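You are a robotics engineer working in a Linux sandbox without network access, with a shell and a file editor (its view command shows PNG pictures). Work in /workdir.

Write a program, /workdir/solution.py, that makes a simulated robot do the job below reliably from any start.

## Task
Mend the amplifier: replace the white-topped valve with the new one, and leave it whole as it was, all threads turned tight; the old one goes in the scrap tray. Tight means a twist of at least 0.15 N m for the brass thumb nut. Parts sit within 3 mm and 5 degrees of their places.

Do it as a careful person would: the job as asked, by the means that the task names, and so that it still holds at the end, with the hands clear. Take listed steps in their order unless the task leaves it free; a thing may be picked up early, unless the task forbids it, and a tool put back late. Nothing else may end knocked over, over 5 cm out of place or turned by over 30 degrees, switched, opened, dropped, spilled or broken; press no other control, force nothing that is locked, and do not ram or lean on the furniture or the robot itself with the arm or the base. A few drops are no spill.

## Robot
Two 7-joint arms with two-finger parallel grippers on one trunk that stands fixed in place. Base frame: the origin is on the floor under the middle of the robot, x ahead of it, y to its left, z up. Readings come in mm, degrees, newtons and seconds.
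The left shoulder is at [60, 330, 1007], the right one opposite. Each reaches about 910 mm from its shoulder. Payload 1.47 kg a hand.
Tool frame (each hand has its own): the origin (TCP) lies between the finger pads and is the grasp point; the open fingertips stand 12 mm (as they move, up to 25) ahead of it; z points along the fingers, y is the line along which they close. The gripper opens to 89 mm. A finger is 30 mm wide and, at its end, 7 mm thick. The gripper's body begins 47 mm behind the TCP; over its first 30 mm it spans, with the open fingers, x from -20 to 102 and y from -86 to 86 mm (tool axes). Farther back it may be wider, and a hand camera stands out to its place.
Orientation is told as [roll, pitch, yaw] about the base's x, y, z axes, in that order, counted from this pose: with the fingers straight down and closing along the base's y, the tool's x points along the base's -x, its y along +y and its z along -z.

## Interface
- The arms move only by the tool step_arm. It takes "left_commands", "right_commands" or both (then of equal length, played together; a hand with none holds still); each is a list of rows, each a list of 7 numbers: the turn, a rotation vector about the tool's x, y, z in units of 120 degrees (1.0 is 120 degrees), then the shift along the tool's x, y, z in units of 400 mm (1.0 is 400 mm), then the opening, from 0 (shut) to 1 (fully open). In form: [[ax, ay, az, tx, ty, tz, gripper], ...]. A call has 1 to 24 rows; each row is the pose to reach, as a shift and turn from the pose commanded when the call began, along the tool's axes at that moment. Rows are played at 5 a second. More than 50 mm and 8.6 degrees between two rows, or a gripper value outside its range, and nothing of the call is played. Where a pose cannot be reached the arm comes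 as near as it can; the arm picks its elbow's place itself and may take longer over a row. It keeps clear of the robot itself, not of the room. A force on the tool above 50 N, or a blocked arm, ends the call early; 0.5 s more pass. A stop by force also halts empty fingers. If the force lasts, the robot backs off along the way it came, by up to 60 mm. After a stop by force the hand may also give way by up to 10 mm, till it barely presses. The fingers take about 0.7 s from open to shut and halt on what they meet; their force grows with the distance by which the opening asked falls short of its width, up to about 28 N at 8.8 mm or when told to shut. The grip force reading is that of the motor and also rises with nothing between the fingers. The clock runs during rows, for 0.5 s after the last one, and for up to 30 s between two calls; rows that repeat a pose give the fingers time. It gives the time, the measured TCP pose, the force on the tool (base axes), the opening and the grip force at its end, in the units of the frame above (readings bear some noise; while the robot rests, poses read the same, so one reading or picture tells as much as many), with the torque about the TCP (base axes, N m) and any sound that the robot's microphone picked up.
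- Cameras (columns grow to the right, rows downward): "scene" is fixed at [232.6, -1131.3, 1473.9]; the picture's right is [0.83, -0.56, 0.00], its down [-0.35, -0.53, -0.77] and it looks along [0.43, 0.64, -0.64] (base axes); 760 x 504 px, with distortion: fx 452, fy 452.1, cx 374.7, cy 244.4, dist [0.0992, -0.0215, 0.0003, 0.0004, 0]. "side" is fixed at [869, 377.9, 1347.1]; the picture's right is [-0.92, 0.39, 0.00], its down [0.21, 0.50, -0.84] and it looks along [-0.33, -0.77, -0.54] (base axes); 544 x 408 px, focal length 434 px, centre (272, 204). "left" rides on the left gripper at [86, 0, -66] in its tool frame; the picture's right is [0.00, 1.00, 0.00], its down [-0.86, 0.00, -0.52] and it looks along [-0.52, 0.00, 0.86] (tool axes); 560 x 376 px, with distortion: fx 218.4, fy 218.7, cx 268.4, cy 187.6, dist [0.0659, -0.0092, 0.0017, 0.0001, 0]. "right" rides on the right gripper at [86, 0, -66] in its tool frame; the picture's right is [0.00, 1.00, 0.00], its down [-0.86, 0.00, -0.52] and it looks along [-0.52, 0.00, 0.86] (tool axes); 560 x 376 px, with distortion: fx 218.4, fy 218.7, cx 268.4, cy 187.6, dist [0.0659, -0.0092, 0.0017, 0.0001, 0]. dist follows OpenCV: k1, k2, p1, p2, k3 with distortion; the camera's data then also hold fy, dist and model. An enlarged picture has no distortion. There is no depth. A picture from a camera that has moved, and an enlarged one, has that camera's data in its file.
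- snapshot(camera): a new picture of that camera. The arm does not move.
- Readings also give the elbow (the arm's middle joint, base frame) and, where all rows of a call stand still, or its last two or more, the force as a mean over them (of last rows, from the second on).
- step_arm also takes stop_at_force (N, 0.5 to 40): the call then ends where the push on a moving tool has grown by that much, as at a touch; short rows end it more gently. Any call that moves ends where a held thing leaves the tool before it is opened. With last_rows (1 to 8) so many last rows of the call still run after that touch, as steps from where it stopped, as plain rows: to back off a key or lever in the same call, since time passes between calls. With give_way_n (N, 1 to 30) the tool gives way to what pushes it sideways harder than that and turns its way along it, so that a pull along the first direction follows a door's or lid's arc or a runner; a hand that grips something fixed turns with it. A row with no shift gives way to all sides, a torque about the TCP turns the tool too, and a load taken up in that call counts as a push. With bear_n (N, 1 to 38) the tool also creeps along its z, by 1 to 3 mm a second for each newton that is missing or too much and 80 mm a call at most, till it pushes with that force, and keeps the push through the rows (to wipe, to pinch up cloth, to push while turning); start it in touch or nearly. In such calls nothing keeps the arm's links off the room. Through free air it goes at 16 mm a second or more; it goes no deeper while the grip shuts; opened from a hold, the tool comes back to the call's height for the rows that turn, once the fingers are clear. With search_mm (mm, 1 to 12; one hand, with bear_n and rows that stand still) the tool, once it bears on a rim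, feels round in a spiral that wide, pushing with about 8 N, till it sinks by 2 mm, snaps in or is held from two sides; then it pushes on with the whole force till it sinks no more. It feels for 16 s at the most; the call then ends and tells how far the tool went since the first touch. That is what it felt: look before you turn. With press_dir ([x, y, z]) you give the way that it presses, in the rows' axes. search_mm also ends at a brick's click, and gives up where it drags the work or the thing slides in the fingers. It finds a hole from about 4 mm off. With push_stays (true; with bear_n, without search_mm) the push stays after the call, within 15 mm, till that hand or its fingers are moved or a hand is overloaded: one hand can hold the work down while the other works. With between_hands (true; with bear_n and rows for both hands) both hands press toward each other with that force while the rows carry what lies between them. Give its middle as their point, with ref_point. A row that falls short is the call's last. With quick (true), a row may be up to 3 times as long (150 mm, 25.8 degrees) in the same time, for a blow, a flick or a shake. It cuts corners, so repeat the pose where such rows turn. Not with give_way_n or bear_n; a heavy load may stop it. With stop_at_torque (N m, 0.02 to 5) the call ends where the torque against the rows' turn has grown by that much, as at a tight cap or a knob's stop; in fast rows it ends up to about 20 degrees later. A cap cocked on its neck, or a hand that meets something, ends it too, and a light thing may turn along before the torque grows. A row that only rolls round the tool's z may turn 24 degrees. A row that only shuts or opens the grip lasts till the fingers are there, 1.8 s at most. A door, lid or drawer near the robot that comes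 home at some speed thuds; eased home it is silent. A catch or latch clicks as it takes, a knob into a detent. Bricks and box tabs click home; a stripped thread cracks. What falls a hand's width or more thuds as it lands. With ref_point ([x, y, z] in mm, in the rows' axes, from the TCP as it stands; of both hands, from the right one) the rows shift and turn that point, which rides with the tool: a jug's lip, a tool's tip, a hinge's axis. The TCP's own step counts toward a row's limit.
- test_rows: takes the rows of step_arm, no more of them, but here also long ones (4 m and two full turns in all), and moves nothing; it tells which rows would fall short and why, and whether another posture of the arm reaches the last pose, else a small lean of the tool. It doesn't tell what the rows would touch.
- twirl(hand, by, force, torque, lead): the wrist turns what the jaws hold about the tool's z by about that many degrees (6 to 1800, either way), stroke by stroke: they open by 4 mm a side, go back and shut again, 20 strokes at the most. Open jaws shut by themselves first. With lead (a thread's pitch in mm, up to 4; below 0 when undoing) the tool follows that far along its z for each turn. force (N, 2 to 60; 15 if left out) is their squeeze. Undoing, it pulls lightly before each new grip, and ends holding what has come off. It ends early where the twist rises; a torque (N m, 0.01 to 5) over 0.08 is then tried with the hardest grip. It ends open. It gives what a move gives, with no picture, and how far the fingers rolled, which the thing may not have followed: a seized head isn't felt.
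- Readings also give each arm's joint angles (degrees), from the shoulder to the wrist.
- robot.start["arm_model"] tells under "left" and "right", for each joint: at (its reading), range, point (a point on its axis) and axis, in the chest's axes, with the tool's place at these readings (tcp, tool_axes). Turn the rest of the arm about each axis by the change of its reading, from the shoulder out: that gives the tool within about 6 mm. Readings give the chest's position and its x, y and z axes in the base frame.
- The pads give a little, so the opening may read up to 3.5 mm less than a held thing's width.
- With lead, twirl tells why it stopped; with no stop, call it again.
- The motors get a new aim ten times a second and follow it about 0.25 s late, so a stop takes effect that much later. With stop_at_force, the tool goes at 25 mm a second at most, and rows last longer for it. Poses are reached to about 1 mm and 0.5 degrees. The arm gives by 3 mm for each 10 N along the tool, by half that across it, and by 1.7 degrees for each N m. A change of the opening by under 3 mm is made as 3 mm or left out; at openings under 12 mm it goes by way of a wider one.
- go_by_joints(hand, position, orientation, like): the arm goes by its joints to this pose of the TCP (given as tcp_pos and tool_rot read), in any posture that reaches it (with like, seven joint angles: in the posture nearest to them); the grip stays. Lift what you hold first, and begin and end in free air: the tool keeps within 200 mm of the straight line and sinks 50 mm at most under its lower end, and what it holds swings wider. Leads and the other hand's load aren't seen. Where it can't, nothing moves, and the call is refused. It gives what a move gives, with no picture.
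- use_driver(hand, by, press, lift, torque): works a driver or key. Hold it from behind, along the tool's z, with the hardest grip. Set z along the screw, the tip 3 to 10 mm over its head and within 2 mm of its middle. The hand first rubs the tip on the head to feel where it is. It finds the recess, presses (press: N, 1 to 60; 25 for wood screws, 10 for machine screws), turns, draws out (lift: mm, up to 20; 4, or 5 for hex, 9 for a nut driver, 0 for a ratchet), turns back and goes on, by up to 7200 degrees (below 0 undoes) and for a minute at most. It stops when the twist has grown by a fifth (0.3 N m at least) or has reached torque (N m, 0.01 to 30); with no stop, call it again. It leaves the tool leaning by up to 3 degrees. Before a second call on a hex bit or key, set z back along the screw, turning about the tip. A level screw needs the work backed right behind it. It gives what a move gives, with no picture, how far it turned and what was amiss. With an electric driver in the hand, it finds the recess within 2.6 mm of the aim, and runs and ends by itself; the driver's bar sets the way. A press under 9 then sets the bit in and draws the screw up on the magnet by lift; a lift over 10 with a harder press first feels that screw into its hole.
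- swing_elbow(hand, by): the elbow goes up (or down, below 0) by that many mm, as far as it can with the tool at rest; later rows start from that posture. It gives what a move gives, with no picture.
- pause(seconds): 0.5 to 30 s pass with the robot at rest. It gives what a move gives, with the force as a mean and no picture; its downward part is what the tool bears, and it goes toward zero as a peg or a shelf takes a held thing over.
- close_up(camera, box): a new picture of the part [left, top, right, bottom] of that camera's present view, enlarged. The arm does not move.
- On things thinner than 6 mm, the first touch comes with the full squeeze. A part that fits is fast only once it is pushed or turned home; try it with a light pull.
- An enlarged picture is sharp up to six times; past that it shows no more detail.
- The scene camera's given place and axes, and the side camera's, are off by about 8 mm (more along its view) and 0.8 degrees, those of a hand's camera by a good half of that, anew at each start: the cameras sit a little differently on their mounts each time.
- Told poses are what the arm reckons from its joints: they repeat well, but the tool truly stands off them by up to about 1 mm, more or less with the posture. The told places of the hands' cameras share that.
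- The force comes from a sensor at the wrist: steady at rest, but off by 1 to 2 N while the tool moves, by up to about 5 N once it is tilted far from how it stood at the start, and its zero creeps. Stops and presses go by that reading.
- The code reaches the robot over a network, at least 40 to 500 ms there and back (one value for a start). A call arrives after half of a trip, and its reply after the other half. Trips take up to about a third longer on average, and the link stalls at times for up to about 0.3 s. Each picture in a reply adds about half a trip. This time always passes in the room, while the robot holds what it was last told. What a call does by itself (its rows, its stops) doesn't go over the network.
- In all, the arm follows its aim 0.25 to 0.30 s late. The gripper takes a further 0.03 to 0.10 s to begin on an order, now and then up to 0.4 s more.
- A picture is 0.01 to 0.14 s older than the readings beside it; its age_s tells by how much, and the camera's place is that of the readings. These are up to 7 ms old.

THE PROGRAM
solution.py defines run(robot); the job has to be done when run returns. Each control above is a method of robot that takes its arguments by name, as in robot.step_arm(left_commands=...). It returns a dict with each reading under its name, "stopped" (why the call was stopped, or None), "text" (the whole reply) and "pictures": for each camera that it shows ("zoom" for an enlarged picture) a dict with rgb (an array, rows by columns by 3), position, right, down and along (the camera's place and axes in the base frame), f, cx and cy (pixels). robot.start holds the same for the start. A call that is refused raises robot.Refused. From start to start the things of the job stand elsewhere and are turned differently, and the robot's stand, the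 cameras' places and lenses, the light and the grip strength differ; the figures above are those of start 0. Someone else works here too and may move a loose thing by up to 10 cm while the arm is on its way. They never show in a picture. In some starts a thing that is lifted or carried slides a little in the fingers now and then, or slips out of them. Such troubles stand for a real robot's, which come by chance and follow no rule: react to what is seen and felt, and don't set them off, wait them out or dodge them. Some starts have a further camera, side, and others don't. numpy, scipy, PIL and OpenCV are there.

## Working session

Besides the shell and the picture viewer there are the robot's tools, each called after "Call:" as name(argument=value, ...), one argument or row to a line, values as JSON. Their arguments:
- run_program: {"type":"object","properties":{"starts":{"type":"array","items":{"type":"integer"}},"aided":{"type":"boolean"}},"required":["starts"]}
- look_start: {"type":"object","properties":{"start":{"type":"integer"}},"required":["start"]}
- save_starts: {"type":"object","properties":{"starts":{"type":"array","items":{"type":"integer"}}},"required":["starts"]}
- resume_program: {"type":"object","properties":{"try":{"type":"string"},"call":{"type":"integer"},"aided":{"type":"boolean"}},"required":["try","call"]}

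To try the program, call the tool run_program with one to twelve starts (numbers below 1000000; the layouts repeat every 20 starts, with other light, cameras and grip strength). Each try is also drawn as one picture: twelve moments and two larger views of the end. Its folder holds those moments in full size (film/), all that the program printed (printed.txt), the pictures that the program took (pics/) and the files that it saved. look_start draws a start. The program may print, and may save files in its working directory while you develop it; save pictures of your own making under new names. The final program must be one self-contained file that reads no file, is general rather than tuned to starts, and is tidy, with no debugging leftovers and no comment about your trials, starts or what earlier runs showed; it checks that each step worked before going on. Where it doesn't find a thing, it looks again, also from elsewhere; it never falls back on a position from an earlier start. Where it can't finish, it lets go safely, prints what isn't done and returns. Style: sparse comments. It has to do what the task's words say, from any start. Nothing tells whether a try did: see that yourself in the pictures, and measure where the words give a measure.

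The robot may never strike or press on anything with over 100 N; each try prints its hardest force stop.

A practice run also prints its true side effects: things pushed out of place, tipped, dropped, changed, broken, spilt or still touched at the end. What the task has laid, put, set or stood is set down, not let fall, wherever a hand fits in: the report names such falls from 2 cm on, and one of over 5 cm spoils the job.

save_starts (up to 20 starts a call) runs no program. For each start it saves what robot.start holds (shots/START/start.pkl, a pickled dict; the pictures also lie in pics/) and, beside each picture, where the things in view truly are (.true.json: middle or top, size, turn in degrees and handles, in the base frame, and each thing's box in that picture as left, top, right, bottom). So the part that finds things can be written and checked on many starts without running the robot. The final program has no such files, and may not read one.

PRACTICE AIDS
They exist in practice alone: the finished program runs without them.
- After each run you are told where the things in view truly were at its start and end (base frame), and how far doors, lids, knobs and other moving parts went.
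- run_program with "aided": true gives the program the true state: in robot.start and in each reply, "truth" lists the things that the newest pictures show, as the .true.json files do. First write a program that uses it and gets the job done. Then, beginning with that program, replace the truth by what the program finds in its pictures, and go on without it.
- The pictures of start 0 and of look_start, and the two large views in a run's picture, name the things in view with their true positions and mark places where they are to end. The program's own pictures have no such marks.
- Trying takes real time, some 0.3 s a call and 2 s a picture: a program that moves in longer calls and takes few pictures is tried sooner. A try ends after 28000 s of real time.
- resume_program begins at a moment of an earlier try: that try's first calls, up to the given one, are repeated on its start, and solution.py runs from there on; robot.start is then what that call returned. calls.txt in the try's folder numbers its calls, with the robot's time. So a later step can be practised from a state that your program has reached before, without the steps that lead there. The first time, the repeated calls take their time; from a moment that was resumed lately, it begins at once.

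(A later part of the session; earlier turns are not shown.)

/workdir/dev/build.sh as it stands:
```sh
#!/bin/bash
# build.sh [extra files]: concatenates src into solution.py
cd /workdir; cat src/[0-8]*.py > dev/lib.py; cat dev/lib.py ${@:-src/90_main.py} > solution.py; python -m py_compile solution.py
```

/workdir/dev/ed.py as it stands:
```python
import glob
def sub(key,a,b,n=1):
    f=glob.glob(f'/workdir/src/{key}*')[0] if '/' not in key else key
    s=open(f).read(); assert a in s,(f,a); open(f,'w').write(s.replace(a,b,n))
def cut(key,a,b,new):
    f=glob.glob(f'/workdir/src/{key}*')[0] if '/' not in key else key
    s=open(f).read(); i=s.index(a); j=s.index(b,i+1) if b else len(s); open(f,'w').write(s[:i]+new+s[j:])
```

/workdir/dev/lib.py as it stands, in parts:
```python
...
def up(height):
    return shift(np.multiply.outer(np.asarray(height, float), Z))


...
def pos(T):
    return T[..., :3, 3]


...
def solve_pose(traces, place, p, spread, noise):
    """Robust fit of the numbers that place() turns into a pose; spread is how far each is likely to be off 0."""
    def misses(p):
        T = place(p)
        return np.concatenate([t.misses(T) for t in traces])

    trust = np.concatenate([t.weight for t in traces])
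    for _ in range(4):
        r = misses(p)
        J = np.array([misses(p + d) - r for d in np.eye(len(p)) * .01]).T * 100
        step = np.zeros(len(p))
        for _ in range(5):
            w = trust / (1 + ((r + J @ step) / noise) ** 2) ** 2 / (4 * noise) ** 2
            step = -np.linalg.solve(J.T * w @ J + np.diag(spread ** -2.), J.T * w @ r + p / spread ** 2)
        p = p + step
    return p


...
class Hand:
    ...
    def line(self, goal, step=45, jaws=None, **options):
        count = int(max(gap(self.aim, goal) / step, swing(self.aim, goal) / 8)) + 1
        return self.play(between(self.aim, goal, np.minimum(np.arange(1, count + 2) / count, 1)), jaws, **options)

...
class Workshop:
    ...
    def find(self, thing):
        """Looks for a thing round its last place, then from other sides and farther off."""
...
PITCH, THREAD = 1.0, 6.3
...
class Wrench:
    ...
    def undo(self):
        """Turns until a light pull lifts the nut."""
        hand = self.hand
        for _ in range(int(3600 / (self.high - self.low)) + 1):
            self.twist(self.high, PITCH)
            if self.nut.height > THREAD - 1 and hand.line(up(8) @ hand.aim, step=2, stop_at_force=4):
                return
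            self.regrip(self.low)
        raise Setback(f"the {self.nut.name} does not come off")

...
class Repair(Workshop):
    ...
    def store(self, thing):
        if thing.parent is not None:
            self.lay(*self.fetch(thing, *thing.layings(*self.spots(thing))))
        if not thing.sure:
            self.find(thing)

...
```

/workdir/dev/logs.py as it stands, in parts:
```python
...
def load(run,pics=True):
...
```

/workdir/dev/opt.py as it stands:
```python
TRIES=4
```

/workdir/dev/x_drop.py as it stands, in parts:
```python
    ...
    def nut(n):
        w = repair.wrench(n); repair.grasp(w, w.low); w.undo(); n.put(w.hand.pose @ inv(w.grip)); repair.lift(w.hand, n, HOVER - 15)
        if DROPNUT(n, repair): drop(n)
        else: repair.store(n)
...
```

View /workdir/start0/pics/000_scene.png

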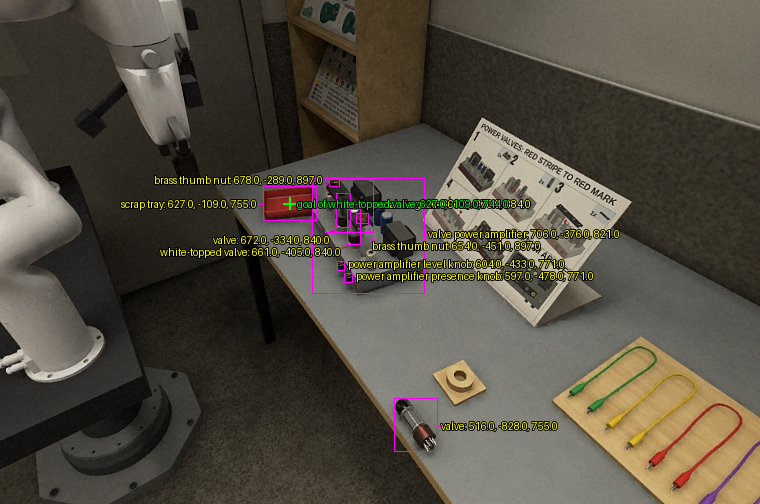

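```bash
cd /workdir && python - <<'E'
import sys; sys.path.insert(0,'dev')
from logs import *
import glob
for d in sorted(glob.glob('runs/020_*'))+sorted(glob.glob('runs/015_*')):
    R=load(d[5:],False); out=[]; prev=None
    for n,name,k,o,st,tag in R:
        if name=='step_arm':
            h='left' if 'left_commands' in k else 'right'
            if k.get('stop_at_force')==4 and ('undo' in st or 'unscrew' in st) and 'take' not in st and 'lay' not in st:
                out.append('%s%.1f'%('S' if o['stopped'] else '',o[h+'_tcp_pos'][2]-prev[h+'_tcp_pos'][2]))
        if 'left_tcp_pos' in o: prev=o
    print(d,*out)
E
```

```text
runs/020_start1 S0.0 S1.9 7.7 S0.0 S2.5 8.8
runs/020_start13 S0.0 S4.3
runs/020_start15 S0.0 7.4 S0.0 8.6
runs/020_start18 S0.0 7.3 S0.0 8.2
runs/020_start19 S0.0 7.1 S0.0 8.0
runs/020_start2 S0.0 7.2 S0.0 7.1
runs/020_start5 S0.0 7.4 S0.0 7.4
runs/020_start8 S0.0 7.8 S0.0 8.4
runs/015_start1 S0.0 S2.2 8.0
runs/015_start10 S0.0 8.5 S0.0 8.6
runs/015_start12 S0.0 7.2 S0.0 8.5
runs/015_start13 S0.0 7.8
runs/015_start15 S0.0 7.8
runs/015_start16 S0.0 8.1 S0.0 8.2
runs/015_start17 S0.0 7.9 S0.0 7.5
runs/015_start2 S0.0 7.3
runs/015_start5 S0.0 8.2
runs/015_start6 S0.0 8.0 S0.0 7.7
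runs/015_start8 S0.0 7.9
runs/015_start9 S0.0 7.7 S0.0 7.5
```

```bash
cd /workdir && for r in 020_start1 020_start13 015_start1; do echo == $r; grep -B2 -A2 "r undo\|l undo\| [lr] unscrew" runs/$r/trace.txt | cut -c1-200 | head -32; done
```

```text
== 020_start1
54 130 step_ r set_jaws<regrip<undo<nut<<lambda> [317.9 -500.2 921.2] [-0.1 -0.2 0.9] F [-0.2 -2.2 -0.1] T [-0.03 0.04 -0.01] o 23.3  
55 134 step_ r twist<undo<nut<<lambda> [316.8 -501.3 921.6] [-0.2 -0.1 -67.0] F [-2.4 -3.4 -0.1] T [-0.05 0.03 -0.02] o 22.9  
56 135 step_ r undo<nut<<lambda> [316.9 -501.2 921.6] [-0.3 -0.1 -66.6] F [-1.9 -1.3 0.3] T [-0.03 0.06 0.01] o 22.9 {'_force': 4} stopped in row 3 (right hand): force
57 137 step_ r twist<regrip<undo<nut<<lambda> [319.0 -499.1 922.5] [0.1 0.1 -67.3] F [0.1 -0.2 -0.2] T [0.02 0.02 -0.01] o 34.0  
58 140 step_ r twist<regrip<undo<nut<<lambda> [318.5 -498.9 922.6] [0.3 -0.2 0.3] F [0.1 0.0 0.0] T [0.0 0.02 0.0] o 34.0  
59 142 step_ r set_jaws<regrip<undo<nut<<lambda> [318.5 -500.3 922.6] [0.2 -0.2 0.5] F [0.0 -3.6 -0.1] T [-0.04 0.04 0.01] o 23.7  
60 145 step_ r twist<undo<nut<<lambda> [317.6 -501.3 922.7] [-0.3 -0.1 -67.3] F [-5.0 -5.7 0.8] T [-0.17 0.15 0.01] o 23.3  
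61 147 step_ r undo<nut<<lambda> [317.7 -501.1 924.6] [-0.6 -0.1 -67.0] F [-2.7 -4.5 -0.2] T [-0.13 0.1 0.0] o 23.3 {'_force': 4} stopped in row 4 (right hand): force
62 148 step_ r twist<regrip<undo<nut<<lambda> [319.5 -497.8 923.3] [0.8 0.2 -67.2] F [0.1 0.2 -0.1] T [-0.02 0.02 0.0] o 34.0  
63 152 step_ r twist<regrip<undo<nut<<lambda> [318.8 -497.6 923.3] [0.4 -0.8 0.2] F [0.2 0.1 0.3] T [-0.02 0.02 0.0] o 34.0  
--
65 154 step_ r set_jaws<regrip<undo<nut<<lambda> [318.0 -500.2 923.2] [0.3 0.2 1.2] F [0.2 0.3 -0.1] T [-0.04 0.05 0.0] o 22.9  
66 158 step_ r twist<undo<nut<<lambda> [317.3 -501.4 923.6] [-0.2 0.2 -66.2] F [-1.5 -1.0 0.1] T [-0.03 0.08 0.0] o 22.9  
67 160 step_ r undo<nut<<lambda> [318.2 -500.0 931.3] [0.0 0.2 -66.4] F [0.1 0.4 -0.6] T [-0.07 0.02 -0.01] o 22.9 {'_force': 4} 
68 162 step_ r lift<nut<<lambda> [318.0 -499.9 961.2] [-0.1 0.2 -66.4] F [0.1 0.1 -0.8] T [-0.02 0.03 -0.01] o 22.9  
69 163 step_ r drop<nut<<lambda> [317.8 -500.0 964.7] [0.0 0.2 -66.4] F [0.1 0.2 -0.7] T [-0.04 0.01 0.0] o 22.9  
--
111 262 step_ r set_jaws<regrip<undo<nut<<lambda> [444.5 -396.2 921.3] [0.1 -0.1 24.8] F [0.5 -0.5 -0.1] T [-0.04 0.01 0.0] o 23.7  
112 265 step_ r twist<undo<nut<<lambda> [444.3 -397.0 921.6] [-0.2 0.1 -43.1] F [-1.3 -1.6 -0.3] T [-0.07 0.03 0.03] o 23.3  
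113 266 step_ r undo<nut<<lambda> [444.3 -396.9 921.6] [-0.2 0.1 -43.2] F [-2.5 -2.3 -0.4] T [-0.06 0.04 0.04] o 23.3 {'_force': 4} stopped in row 3 (right hand): force
114 268 step_ r twist<regrip<undo<nut<<lambda> [445.5 -395.1 922.5] [0.3 0.1 -42.7] F [0.2 0.0 -0.4] T [0.0 0.03 0.0] o 34.0  
115 271 step_ r twist<regrip<undo<nut<<lambda> [444.9 -395.4 921.8] [-0.2 -0.2 25.0] F [0.1 -0.1 -0.4] T [0.01 0.01 0.0] o 34.0  
116 273 step_ r set_jaws<regrip<undo<nut<<lambda> [445.1 -395.9 921.8] [-0.3 -0.2 25.1] F [1.4 -2.4 -0.4] T [-0.02 0.03 -0.02] o 23.7  
117 276 step_ r twist<undo<nut<<lambda> [444.9 -397.3 922.6] [0.2 -0.3 -42.9] F [-0.8 -5.2 -0.1] T [-0.14 0.03 0.01] o 23.3  
118 278 step_ r undo<nut<<lambda> [445.2 -397.1 925.1] [-0.1 -0.4 -42.4] F [-1.0 -2.8 0.0] T [-0.1 0.05 0.0] o 23.3 {'_force': 4} stopped in row 4 (right hand): force
119 279 step_ r twist<regrip<undo<nut<<lambda> [444.4 -394.4 922.5] [0.3 0.2 -43.4] F [0.2 0.0 -0.3] T [0.01 0.03 0.0] o 34.0  
120 283 step_ r twist<regrip<undo<nut<<lambda> [444.5 -394.0 922.0] [0.4 -0.2 24.4] F [0.4 0.0 -0.3] T [-0.01 0.07 0.01] o 34.0  
--
122 285 step_ r set_jaws<regrip<undo<nut<<lambda> [445.3 -396.0 923.0] [-0.1 -0.5 25.1] F [0.4 -0.1 -0.5] T [0.01 0.07 0.01] o 23.3  
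123 289 step_ r twist<undo<nut<<lambda> [445.1 -397.5 923.0] [0.1 0.0 -42.6] F [-1.1 -4.0 -0.2] T [-0.09 0.04 0.01] o 23.3  
124 291 step_ r undo<nut<<lambda> [445.3 -395.7 931.8] [0.3 0.1 -42.8] F [0.1 -0.1 -0.7] T [0.01 0.02 0.0] o 23.3 {'_force': 4} 
125 293 step_ r lift<nut<<lambda> [445.0 -395.8 961.3] [0.3 0.1 -42.8] F [0.2 -0.1 -0.6] T [0.02 0.04 0.0] o 23.3  
== 020_start13
64 146 step_ r set_jaws<regrip<undo<nut<<lambda> [662.4 -261.0 921.1] [0.0 0.0 39.7] F [2.1 -0.9 -0.3] T [-0.02 0.13 -0.03] o 23.9  
65 150 step_ r twist<undo<nut<<lambda> [662.4 -262.0 921.7] [-0.2 -0.2 -28.1] F [-0.1 -2.5 -0.1] T [0.01 0.12 0.01] o 23.9  
66 151 step_ r undo<nut<<lambda> [662.4 -262.0 921.7] [-0.1 -0.2 -28.1] F [2.3 -2.4 -0.3] T [0.02 0.11 0.02] o 23.9 {'_force': 4} stopped in row 3 (right hand): force
67 153 step_ r twist<regrip<undo<nut<<lambda> [661.7 -259.6 923.1] [0.1 0.2 -28.4] F [0.4 -0.1 -0.3] T [0.0 0.07 0.01] o 33.6  
68 156 step_ r twist<regrip<undo<nut<<lambda> [662.0 -259.7 922.7] [0.0 -0.2 39.4] F [0.7 0.0 -0.3] T [0.0 0.12 0.01] o 33.6  
69 158 step_ r set_jaws<regrip<undo<nut<<lambda> [662.8 -260.6 922.9] [0.3 -0.3 39.6] F [3.2 -1.3 -0.3] T [-0.03 0.05 -0.03] o 23.9  
70 161 step_ r twist<undo<nut<<lambda> [662.7 -262.1 923.1] [0.0 -0.1 -28.2] F [3.2 -3.6 0.1] T [-0.09 -0.06 0.0] o 23.9  
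71 163 step_ r undo<nut<<lambda> [662.2 -260.9 927.4] [0.0 -0.1 -28.1] F [1.7 -1.0 2.1] T [-0.02 0.06 0.0] o 23.9 {'_force': 4} stopped in row 4 (right hand): force
72 164 step_ r twist<regrip<undo<nut<<lambda> [661.7 -258.9 920.8] [0.0 0.2 -28.7] F [0.6 0.2 -0.2] T [-0.03 0.1 0.0] o 33.6  
73 168 step_ r twist<regrip<undo<nut<<lambda> [661.7 -259.8 921.3] [0.2 -0.1 39.1] F [2.7 -1.6 -0.7] T [-0.03 0.04 0.0] o 34.0  
== 015_start1
```

```bash
cd /workdir && grep -l "left the tool" runs/*/trace.txt runs/*/printed.txt 2>/dev/null; for f in $(grep -l "left the tool" runs/*/trace.txt); do echo == $f; grep -B3 -A3 "left the tool" $f | sed -E 's/ T \[[^]]*\]//' | cut -c1-220 | head -16; done; ls runs/020_start1; cat runs/020_start1/*.txt | tail -5 | cut -c1-200
```

```text
runs/011_start5/trace.txt
runs/013_start14/trace.txt
runs/015_start12/trace.txt
== runs/011_start5/trace.txt
39 57 step_ r glide<settle<_run_code<_run_module_as_main [597.0 -283.1 924.0] [-1.0 -0.1 85.3] F [12.6 -3.1 26.4] o 37.7  
40 58 step_ r glide<settle<_run_code<_run_module_as_main [596.2 -282.8 923.9] [-1.3 0.3 85.1] F [16.5 -4.0 33.3] o 38.4  
41 60 step_ r set_jaws<_run_code<_run_module_as_main [598.6 -283.0 928.9] [-0.5 0.2 85.1] F [0.0 0.1 0.9] o 1.7  stopped in row 2 (right hand): the arm was blocked; the commanded pose is now the measured one
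42 60 step_ r _run_code<_run_module_as_main [599.3 -283.1 927.6] [-1.0 0.2 86.4] F [0.8 0.0 1.6] o 0.0  stopped in row 1 (right hand): the held thing left the tool; the commanded pose is now the measured one
43 62 step_ r _run_code<_run_module_as_main [597.7 -282.6 927.3] [-1.0 0.4 104.9] F [4.1 -1.1 13.9] o 0.0  
44 63 step_ r _run_code<_run_module_as_main [597.0 -282.9 927.4] [-0.9 0.5 115.2] F [3.6 -1.1 14.2] o 0.0  
45 64 step_ r _run_code<_run_module_as_main [596.1 -283.4 927.6] [-0.6 0.5 125.2] F [1.5 -2.3 14.5] o 0.0  
== runs/013_start14/trace.txt
95 208 step_ l lift<unscrew [577.7 364.2 961.0] [-0.2 0.3 -29.6] F [-0.3 -0.5 -0.5] o 23.1  
# route second nut 2.9 ('left', 'lean 0', array([ 0.,  0., 27.]), 'goal', array([530., 550., 740.]), 'tilt 0') 0.1s
96 210 step_ l glide<travel<carry<lay [577.1 434.2 961.6] [-0.2 0.3 -29.6] F [-0.1 -0.3 0.0] o 22.9  
97 210 go_by l travel<carry<lay<store<unscrew [577.0 434.3 961.6] [-0.2 0.3 -29.6] F [-0.2 -0.4 0.0] o 0.0  stopped (left hand): the held thing left the tool
# SETBACK the left hand did not get where it was sent
98 212 step_ l set_jaws<recover [577.0 434.3 961.6] [-0.2 0.3 -29.6] F [-0.2 -0.3 0.0] o 34.1  
99 213 step_ l glide<recover [577.1 434.2 991.7] [-0.1 0.3 -29.5] F [-0.3 -0.4 -0.1] o 34.1  
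== runs/015_start12/trace.txt
348 809 step_ l glide<take<fetch<screw_on [629.3 -30.2 806.2] [0.1 0.0 75.1] F [0.0 0.2 0.1] o 34.0  
349 812 step_ l glide<take<fetch<screw_on [629.5 -30.4 766.5] [0.2 0.0 75.1] F [0.0 0.1 0.2] o 34.0 {'_force': 6} 
350 813 step_ l set_jaws<take<fetch<screw_on [629.4 -30.4 766.6] [0.2 0.0 75.1] F [-0.1 0.1 0.2] o 24.0  
351 815 step_ l lift<fetch<screw_on [629.3 -30.2 811.2] [0.2 0.0 75.1] F [0.0 0.0 -0.2] o 0.0  stopped in row 5 (left hand): the held thing left the tool
# SETBACK the first nut was not carried safely
352 817 step_ l set_jaws<recover [629.4 -30.2 811.4] [0.2 0.0 75.1] F [0.1 0.0 0.0] o 34.0  
353 818 step_ l glide<recover [629.3 -30.1 841.6] [0.2 0.0 75.1] F [0.0 0.0 -0.2] o 34.0  
calls.txt
film
film.png
log.pkl
pics
printed.txt
solution.py
trace.txt
# held bar err [0.3 0.2 0.8] yaw 179.8/180.0 tilt 0.1/9
169 391 step_ r glide<lay<store<bar [688.4 -349.8 782.3] [0.1 -0.1 179.7] F [0.1 0.1 -1.4] T [-0.01 -0.01 0.01] o 38.9  
170 393 step_ r lay<store<bar [689.1 -349.8 780.8] [0.1 -0.2 179.7] F [0.4 0.1 -0.7] T [-0.01 0.04 0.01] o 38.9 {'_force': 3} stopped in row 2 (right hand): force
# SETBACK the bar did not come down on its place
171 394 step_ r glide<recover [688.6 -350.2 810.9] [0.1 -0.1 179.7] F [0.1 0.3 -1.4] T [-0.03 -0.01 0.01] o 38.9  
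```

```bash
cd /workdir && grep -A28 "left the tool" runs/013_start14/trace.txt | sed -E 's/ T \[[^]]*\]//' | cut -c1-190; grep -B8 "left the tool" runs/013_start14/trace.txt | sed -E 's/ T \[[^]]*\]//' | cut -c1-190; python - <<'E'
import sys; sys.path.insert(0,'dev')
from logs import *
R=load('013_start14',False)
for n,name,k,o,st,tag in R:
    if o.get('truth') and n>85 and n<125: print(n,name,[(t['centre'],t['tilt']) for t in o['truth'] if 'nut' in t['name']])
E
```

```text
97 210 go_by l travel<carry<lay<store<unscrew [577.0 434.3 961.6] [-0.2 0.3 -29.6] F [-0.2 -0.4 0.0] o 0.0  stopped (left hand): the held thing left the tool
# SETBACK the left hand did not get where it was sent
98 212 step_ l set_jaws<recover [577.0 434.3 961.6] [-0.2 0.3 -29.6] F [-0.2 -0.3 0.0] o 34.1  
99 213 step_ l glide<recover [577.1 434.2 991.7] [-0.1 0.3 -29.5] F [-0.3 -0.4 -0.1] o 34.1  
# ===== take off the bar
# route bar 4.0 ('left', 'lean 0', array([ 0.,  0., 14.]), 'goal', array([570., 630., 752.]), 'tilt 0') 1.8s
100 220 go_by l travel<take<fetch<store [636.8 306.2 948.6] [0.0 -0.2 136.5] F [-0.3 -0.2 0.0] o 34.1  
101 221 step_ l set_jaws<take<fetch<store [636.8 306.2 948.6] [0.0 -0.2 136.5] F [-0.2 -0.2 0.1] o 58.1  
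# fit bar reach 7 sup 0.78 moved [0.  0.2 0. ] err [-0.6  1.7 -0. ] yaw -43.5/-44.0 tilt 0.0/0 0.3s
103 223 step_ l glide<take<fetch<store [636.6 306.4 944.6] [0.0 -0.2 136.5] F [-0.1 -0.3 0.5] o 58.1  
104 225 step_ l glide<take<fetch<store [636.3 306.5 904.0] [0.0 -0.2 136.5] F [-0.1 -0.4 0.1] o 58.1 {'_force': 6} 
105 226 step_ l set_jaws<take<fetch<store [636.3 306.5 904.2] [0.0 -0.2 136.5] F [-0.2 -0.4 0.2] o 39.2  
106 228 step_ l lift<fetch<store [635.8 306.7 949.2] [0.0 -0.2 136.5] F [-0.4 -0.4 -0.9] o 39.2  
107 230 step_ l glide<travel<carry<lay [635.9 306.7 984.9] [-0.1 -0.1 136.5] F [-0.2 -0.2 -0.3] o 39.2  
108 233 go_by l travel<carry<lay<store [500.0 629.9 1031.8] [-0.1 0.1 -135.2] F [-0.2 -0.2 -0.6] o 39.2  
109 235 step_ l glide<travel<carry<lay<store [570.5 629.3 811.4] [-0.1 0.0 -135.2] F [-0.2 -0.4 -1.0] o 39.2  
# held bar err [-0.5  0.3 -0.8] yaw 44.8/44.0 tilt 0.2/0
110 236 step_ l glide<lay<store [569.6 630.4 782.4] [-0.1 0.0 -135.2] F [-0.4 -0.3 -0.9] o 39.2  
111 238 step_ l lay<store [569.7 630.7 765.8] [-0.2 -0.1 -135.2] F [-0.2 -0.3 0.6] o 39.2 {'_force': 3} stopped in row 7 (left hand): force
112 239 step_ l set_jaws<let_go<lay<store [569.7 630.6 765.8] [-0.2 -0.1 -135.2] F [-0.3 -0.5 0.2] o 58.3  
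113 241 step_ l glide<let_go<lay<store [569.3 630.3 810.7] [-0.2 -0.1 -135.2] F [-0.6 -0.4 -0.2] o 58.3  
# let go ('bar', 'err [-1.  0.  0.] yaw 45.0/44.0 tilt 0.0/0')
# ===== put the old valve in the scrap tray
114 245 go_by l travel<face<find<scrap [316.9 533.5 900.1] [0.1 30.9 -64.9] F [-0.1 0.4 0.1] o 58.3  
116 251 go_by l travel<face<identify<find<scrap [252.2 585.1 860.3] [0.2 31.3 150.3] F [-0.3 -0.6 0.2] o 58.3  
# fit scrap tray reach 14 sup 0.94 moved [ 4.8 -1.2  0. ] err [-1.2 -0.2  0. ] yaw -130.5/-41.0 tilt 0.0/0 0.2s
# fit scrap tray reach 3 sup 0.94 moved [-0.1  0.1  0. ] err [-1.3 -0.1  0. ] yaw -130.4/-41.0 tilt 0.0/0 0.1s
# route old valve 4.5 ('left', 'lean 10', array([-2., -0., 34.]), 'goal', array([283., 555., 775.]), 'tilt 62') 0.2s
118 253 step_ l glide<travel<take<fetch<scrap [251.2 584.9 894.9] [0.1 31.3 150.4] F [0.0 -0.8 0.0] o 58.3  
90 197 step_ l twist<regrip<unscrew [578.6 365.2 922.5] [-0.2 0.2 -29.8] F [-0.1 -0.3 0.2] o 33.7  
91 200 step_ l twist<regrip<unscrew [577.5 363.4 923.0] [0.2 0.3 38.3] F [-0.1 -0.2 0.0] o 33.7  
92 202 step_ l set_jaws<regrip<unscrew [577.8 363.5 922.9] [0.2 0.3 38.4] F [1.2 -1.3 0.0] o 23.1  
93 205 step_ l twist<unscrew [577.7 363.6 923.4] [-0.3 0.2 -29.5] F [0.6 -2.2 0.1] o 23.1  
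94 207 step_ l holds_fast<unscrew [577.3 364.3 930.7] [-0.2 0.3 -29.6] F [-0.2 -0.3 -0.4] o 23.1 {'_force': 4} 
95 208 step_ l lift<unscrew [577.7 364.2 961.0] [-0.2 0.3 -29.6] F [-0.3 -0.5 -0.5] o 23.1  
# route second nut 2.9 ('left', 'lean 0', array([ 0.,  0., 27.]), 'goal', array([530., 550., 740.]), 'tilt 0') 0.1s
96 210 step_ l glide<travel<carry<lay [577.1 434.2 961.6] [-0.2 0.3 -29.6] F [-0.1 -0.3 0.0] o 22.9  
97 210 go_by l travel<carry<lay<store<unscrew [577.0 434.3 961.6] [-0.2 0.3 -29.6] F [-0.2 -0.4 0.0] o 0.0  stopped (left hand): the held thing left the tool
86 step_arm [([578.0, 362.0, 901.0], 0), ([471.0, 470.0, 746.0], 0)]
87 step_arm [([578.0, 362.0, 901.0], 0), ([471.0, 470.0, 746.0], 0)]
88 step_arm [([578.0, 362.0, 902.0], 0), ([471.0, 470.0, 746.0], 0)]
89 step_arm [([578.0, 362.0, 902.0], 0), ([471.0, 470.0, 746.0], 0)]
90 step_arm [([578.0, 362.0, 902.0], 0), ([471.0, 470.0, 746.0], 0)]
91 step_arm [([578.0, 362.0, 902.0], 0), ([471.0, 470.0, 746.0], 0)]
92 step_arm [([578.0, 362.0, 902.0], 0), ([471.0, 470.0, 746.0], 0)]
93 step_arm [([577.0, 363.0, 903.0], 1), ([471.0, 470.0, 746.0], 0)]
94 step_arm [([577.0, 363.0, 910.0], 1), ([471.0, 470.0, 746.0], 0)]
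95 step_arm [([577.0, 363.0, 940.0], 1), ([471.0, 470.0, 746.0], 0)]
96 step_arm [([578.0, 433.0, 876.0], 40), ([471.0, 470.0, 746.0], 0)]
97 go_by_joints [([516.0, 432.0, 751.0], 90), ([471.0, 470.0, 746.0], 0)]
98 step_arm [([516.0, 433.0, 751.0], 90), ([471.0, 470.0, 746.0], 0)]
99 step_arm [([516.0, 433.0, 751.0], 90), ([471.0, 470.0, 746.0], 0)]
100 go_by_joints [([516.0, 433.0, 751.0], 90), ([471.0, 470.0, 746.0], 0)]
101 step_arm [([516.0, 433.0, 751.0], 90), ([471.0, 470.0, 746.0], 0)]
102 close_up [([516.0, 433.0, 751.0], 90), ([471.0, 470.0, 746.0], 0)]
103 step_arm [([516.0, 433.0, 751.0], 90), ([471.0, 470.0, 746.0], 0)]
104 step_arm [([516.0, 433.0, 751.0], 90), ([471.0, 470.0, 746.0], 0)]
105 step_arm [([516.0, 433.0, 751.0], 90), ([471.0, 470.0, 746.0], 0)]
106 step_arm [([516.0, 433.0, 751.0], 90), ([471.0, 470.0, 746.0], 0)]
107 step_arm [([516.0, 433.0, 751.0], 90), ([471.0, 470.0, 746.0], 0)]
108 go_by_joints [([516.0, 433.0, 751.0], 90), ([471.0, 470.0, 746.0], 0)]
109 step_arm [([516.0, 433.0, 751.0], 90), ([471.0, 470.0, 746.0], 0)]
110 step_arm [([516.0, 433.0, 751.0], 90), ([471.0, 470.0, 746.0], 0)]
111 step_arm [([516.0, 433.0, 751.0], 90), ([471.0, 470.0, 746.0], 0)]
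112 step_arm [([516.0, 433.0, 751.0], 90), ([471.0, 470.0, 746.0], 0)]
113 step_arm [([516.0, 433.0, 751.0], 90), ([471.0, 470.0, 746.0], 0)]
114 go_by_joints [([516.0, 433.0, 751.0], 90), ([471.0, 470.0, 746.0], 0)]
115 snapshot [([516.0, 433.0, 751.0], 90), ([471.0, 470.0, 746.0], 0)]
116 go_by_joints [([516.0, 433.0, 751.0], 90), ([471.0, 470.0, 746.0], 0)]
117 close_up [([516.0, 433.0, 751.0], 90), ([471.0, 470.0, 746.0], 0)]
118 step_arm [([516.0, 433.0, 751.0], 90), ([471.0, 470.0, 746.0], 0)]
119 go_by_joints [([516.0, 433.0, 751.0], 90), ([471.0, 470.0, 746.0], 0)]
120 step_arm [([516.0, 433.0, 751.0], 90), ([471.0, 470.0, 746.0], 0)]
121 step_arm [([516.0, 433.0, 751.0], 90), ([471.0, 470.0, 746.0], 0)]
122 close_up [([516.0, 433.0, 751.0], 90), ([471.0, 470.0, 746.0], 0)]
123 step_arm [([516.0, 433.0, 751.0], 90), ([471.0, 470.0, 746.0], 0)]
124 step_arm [([516.0, 433.0, 751.0], 90), ([471.0, 470.0, 746.0], 0)]
```

```bash
cd /workdir && python - <<'E'
import sys; sys.path.insert(0,'dev')
from ed import *
sub('70','''            if self.nut.height > THREAD - 1 and hand.line(up(8) @ hand.aim, step=2, stop_at_force=4):
                return
''','''            if self.nut.height > THREAD - 1:
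                before = pos(hand.pose)[2]
                hand.line(up(8) @ hand.aim, step=2, stop_at_force=4)
                if pos(hand.pose)[2] > before + 1.2:
                    return
''')
sub('60','''        for _ in range(4):
            if not thing.sure:
                self.find(thing)
''','''        for _ in range(4):
            if not thing.sure and thing.parent in self.hands:
                thing.sure = True
                self.store(thing)
            if not thing.sure:
                self.find(thing)
''')
E
dev/build.sh dev/rec.py dev/main.py dev/opt.py && timeout 200 python dev/mock.py 3 2>&1 | tail -3 | cut -c1-200
```

```text
3 ok 309 calls 31s unreach@cal<use<survey fR0 sR0 bR0 oR20 nR35 nR0 bR0 sR0 fR0
```

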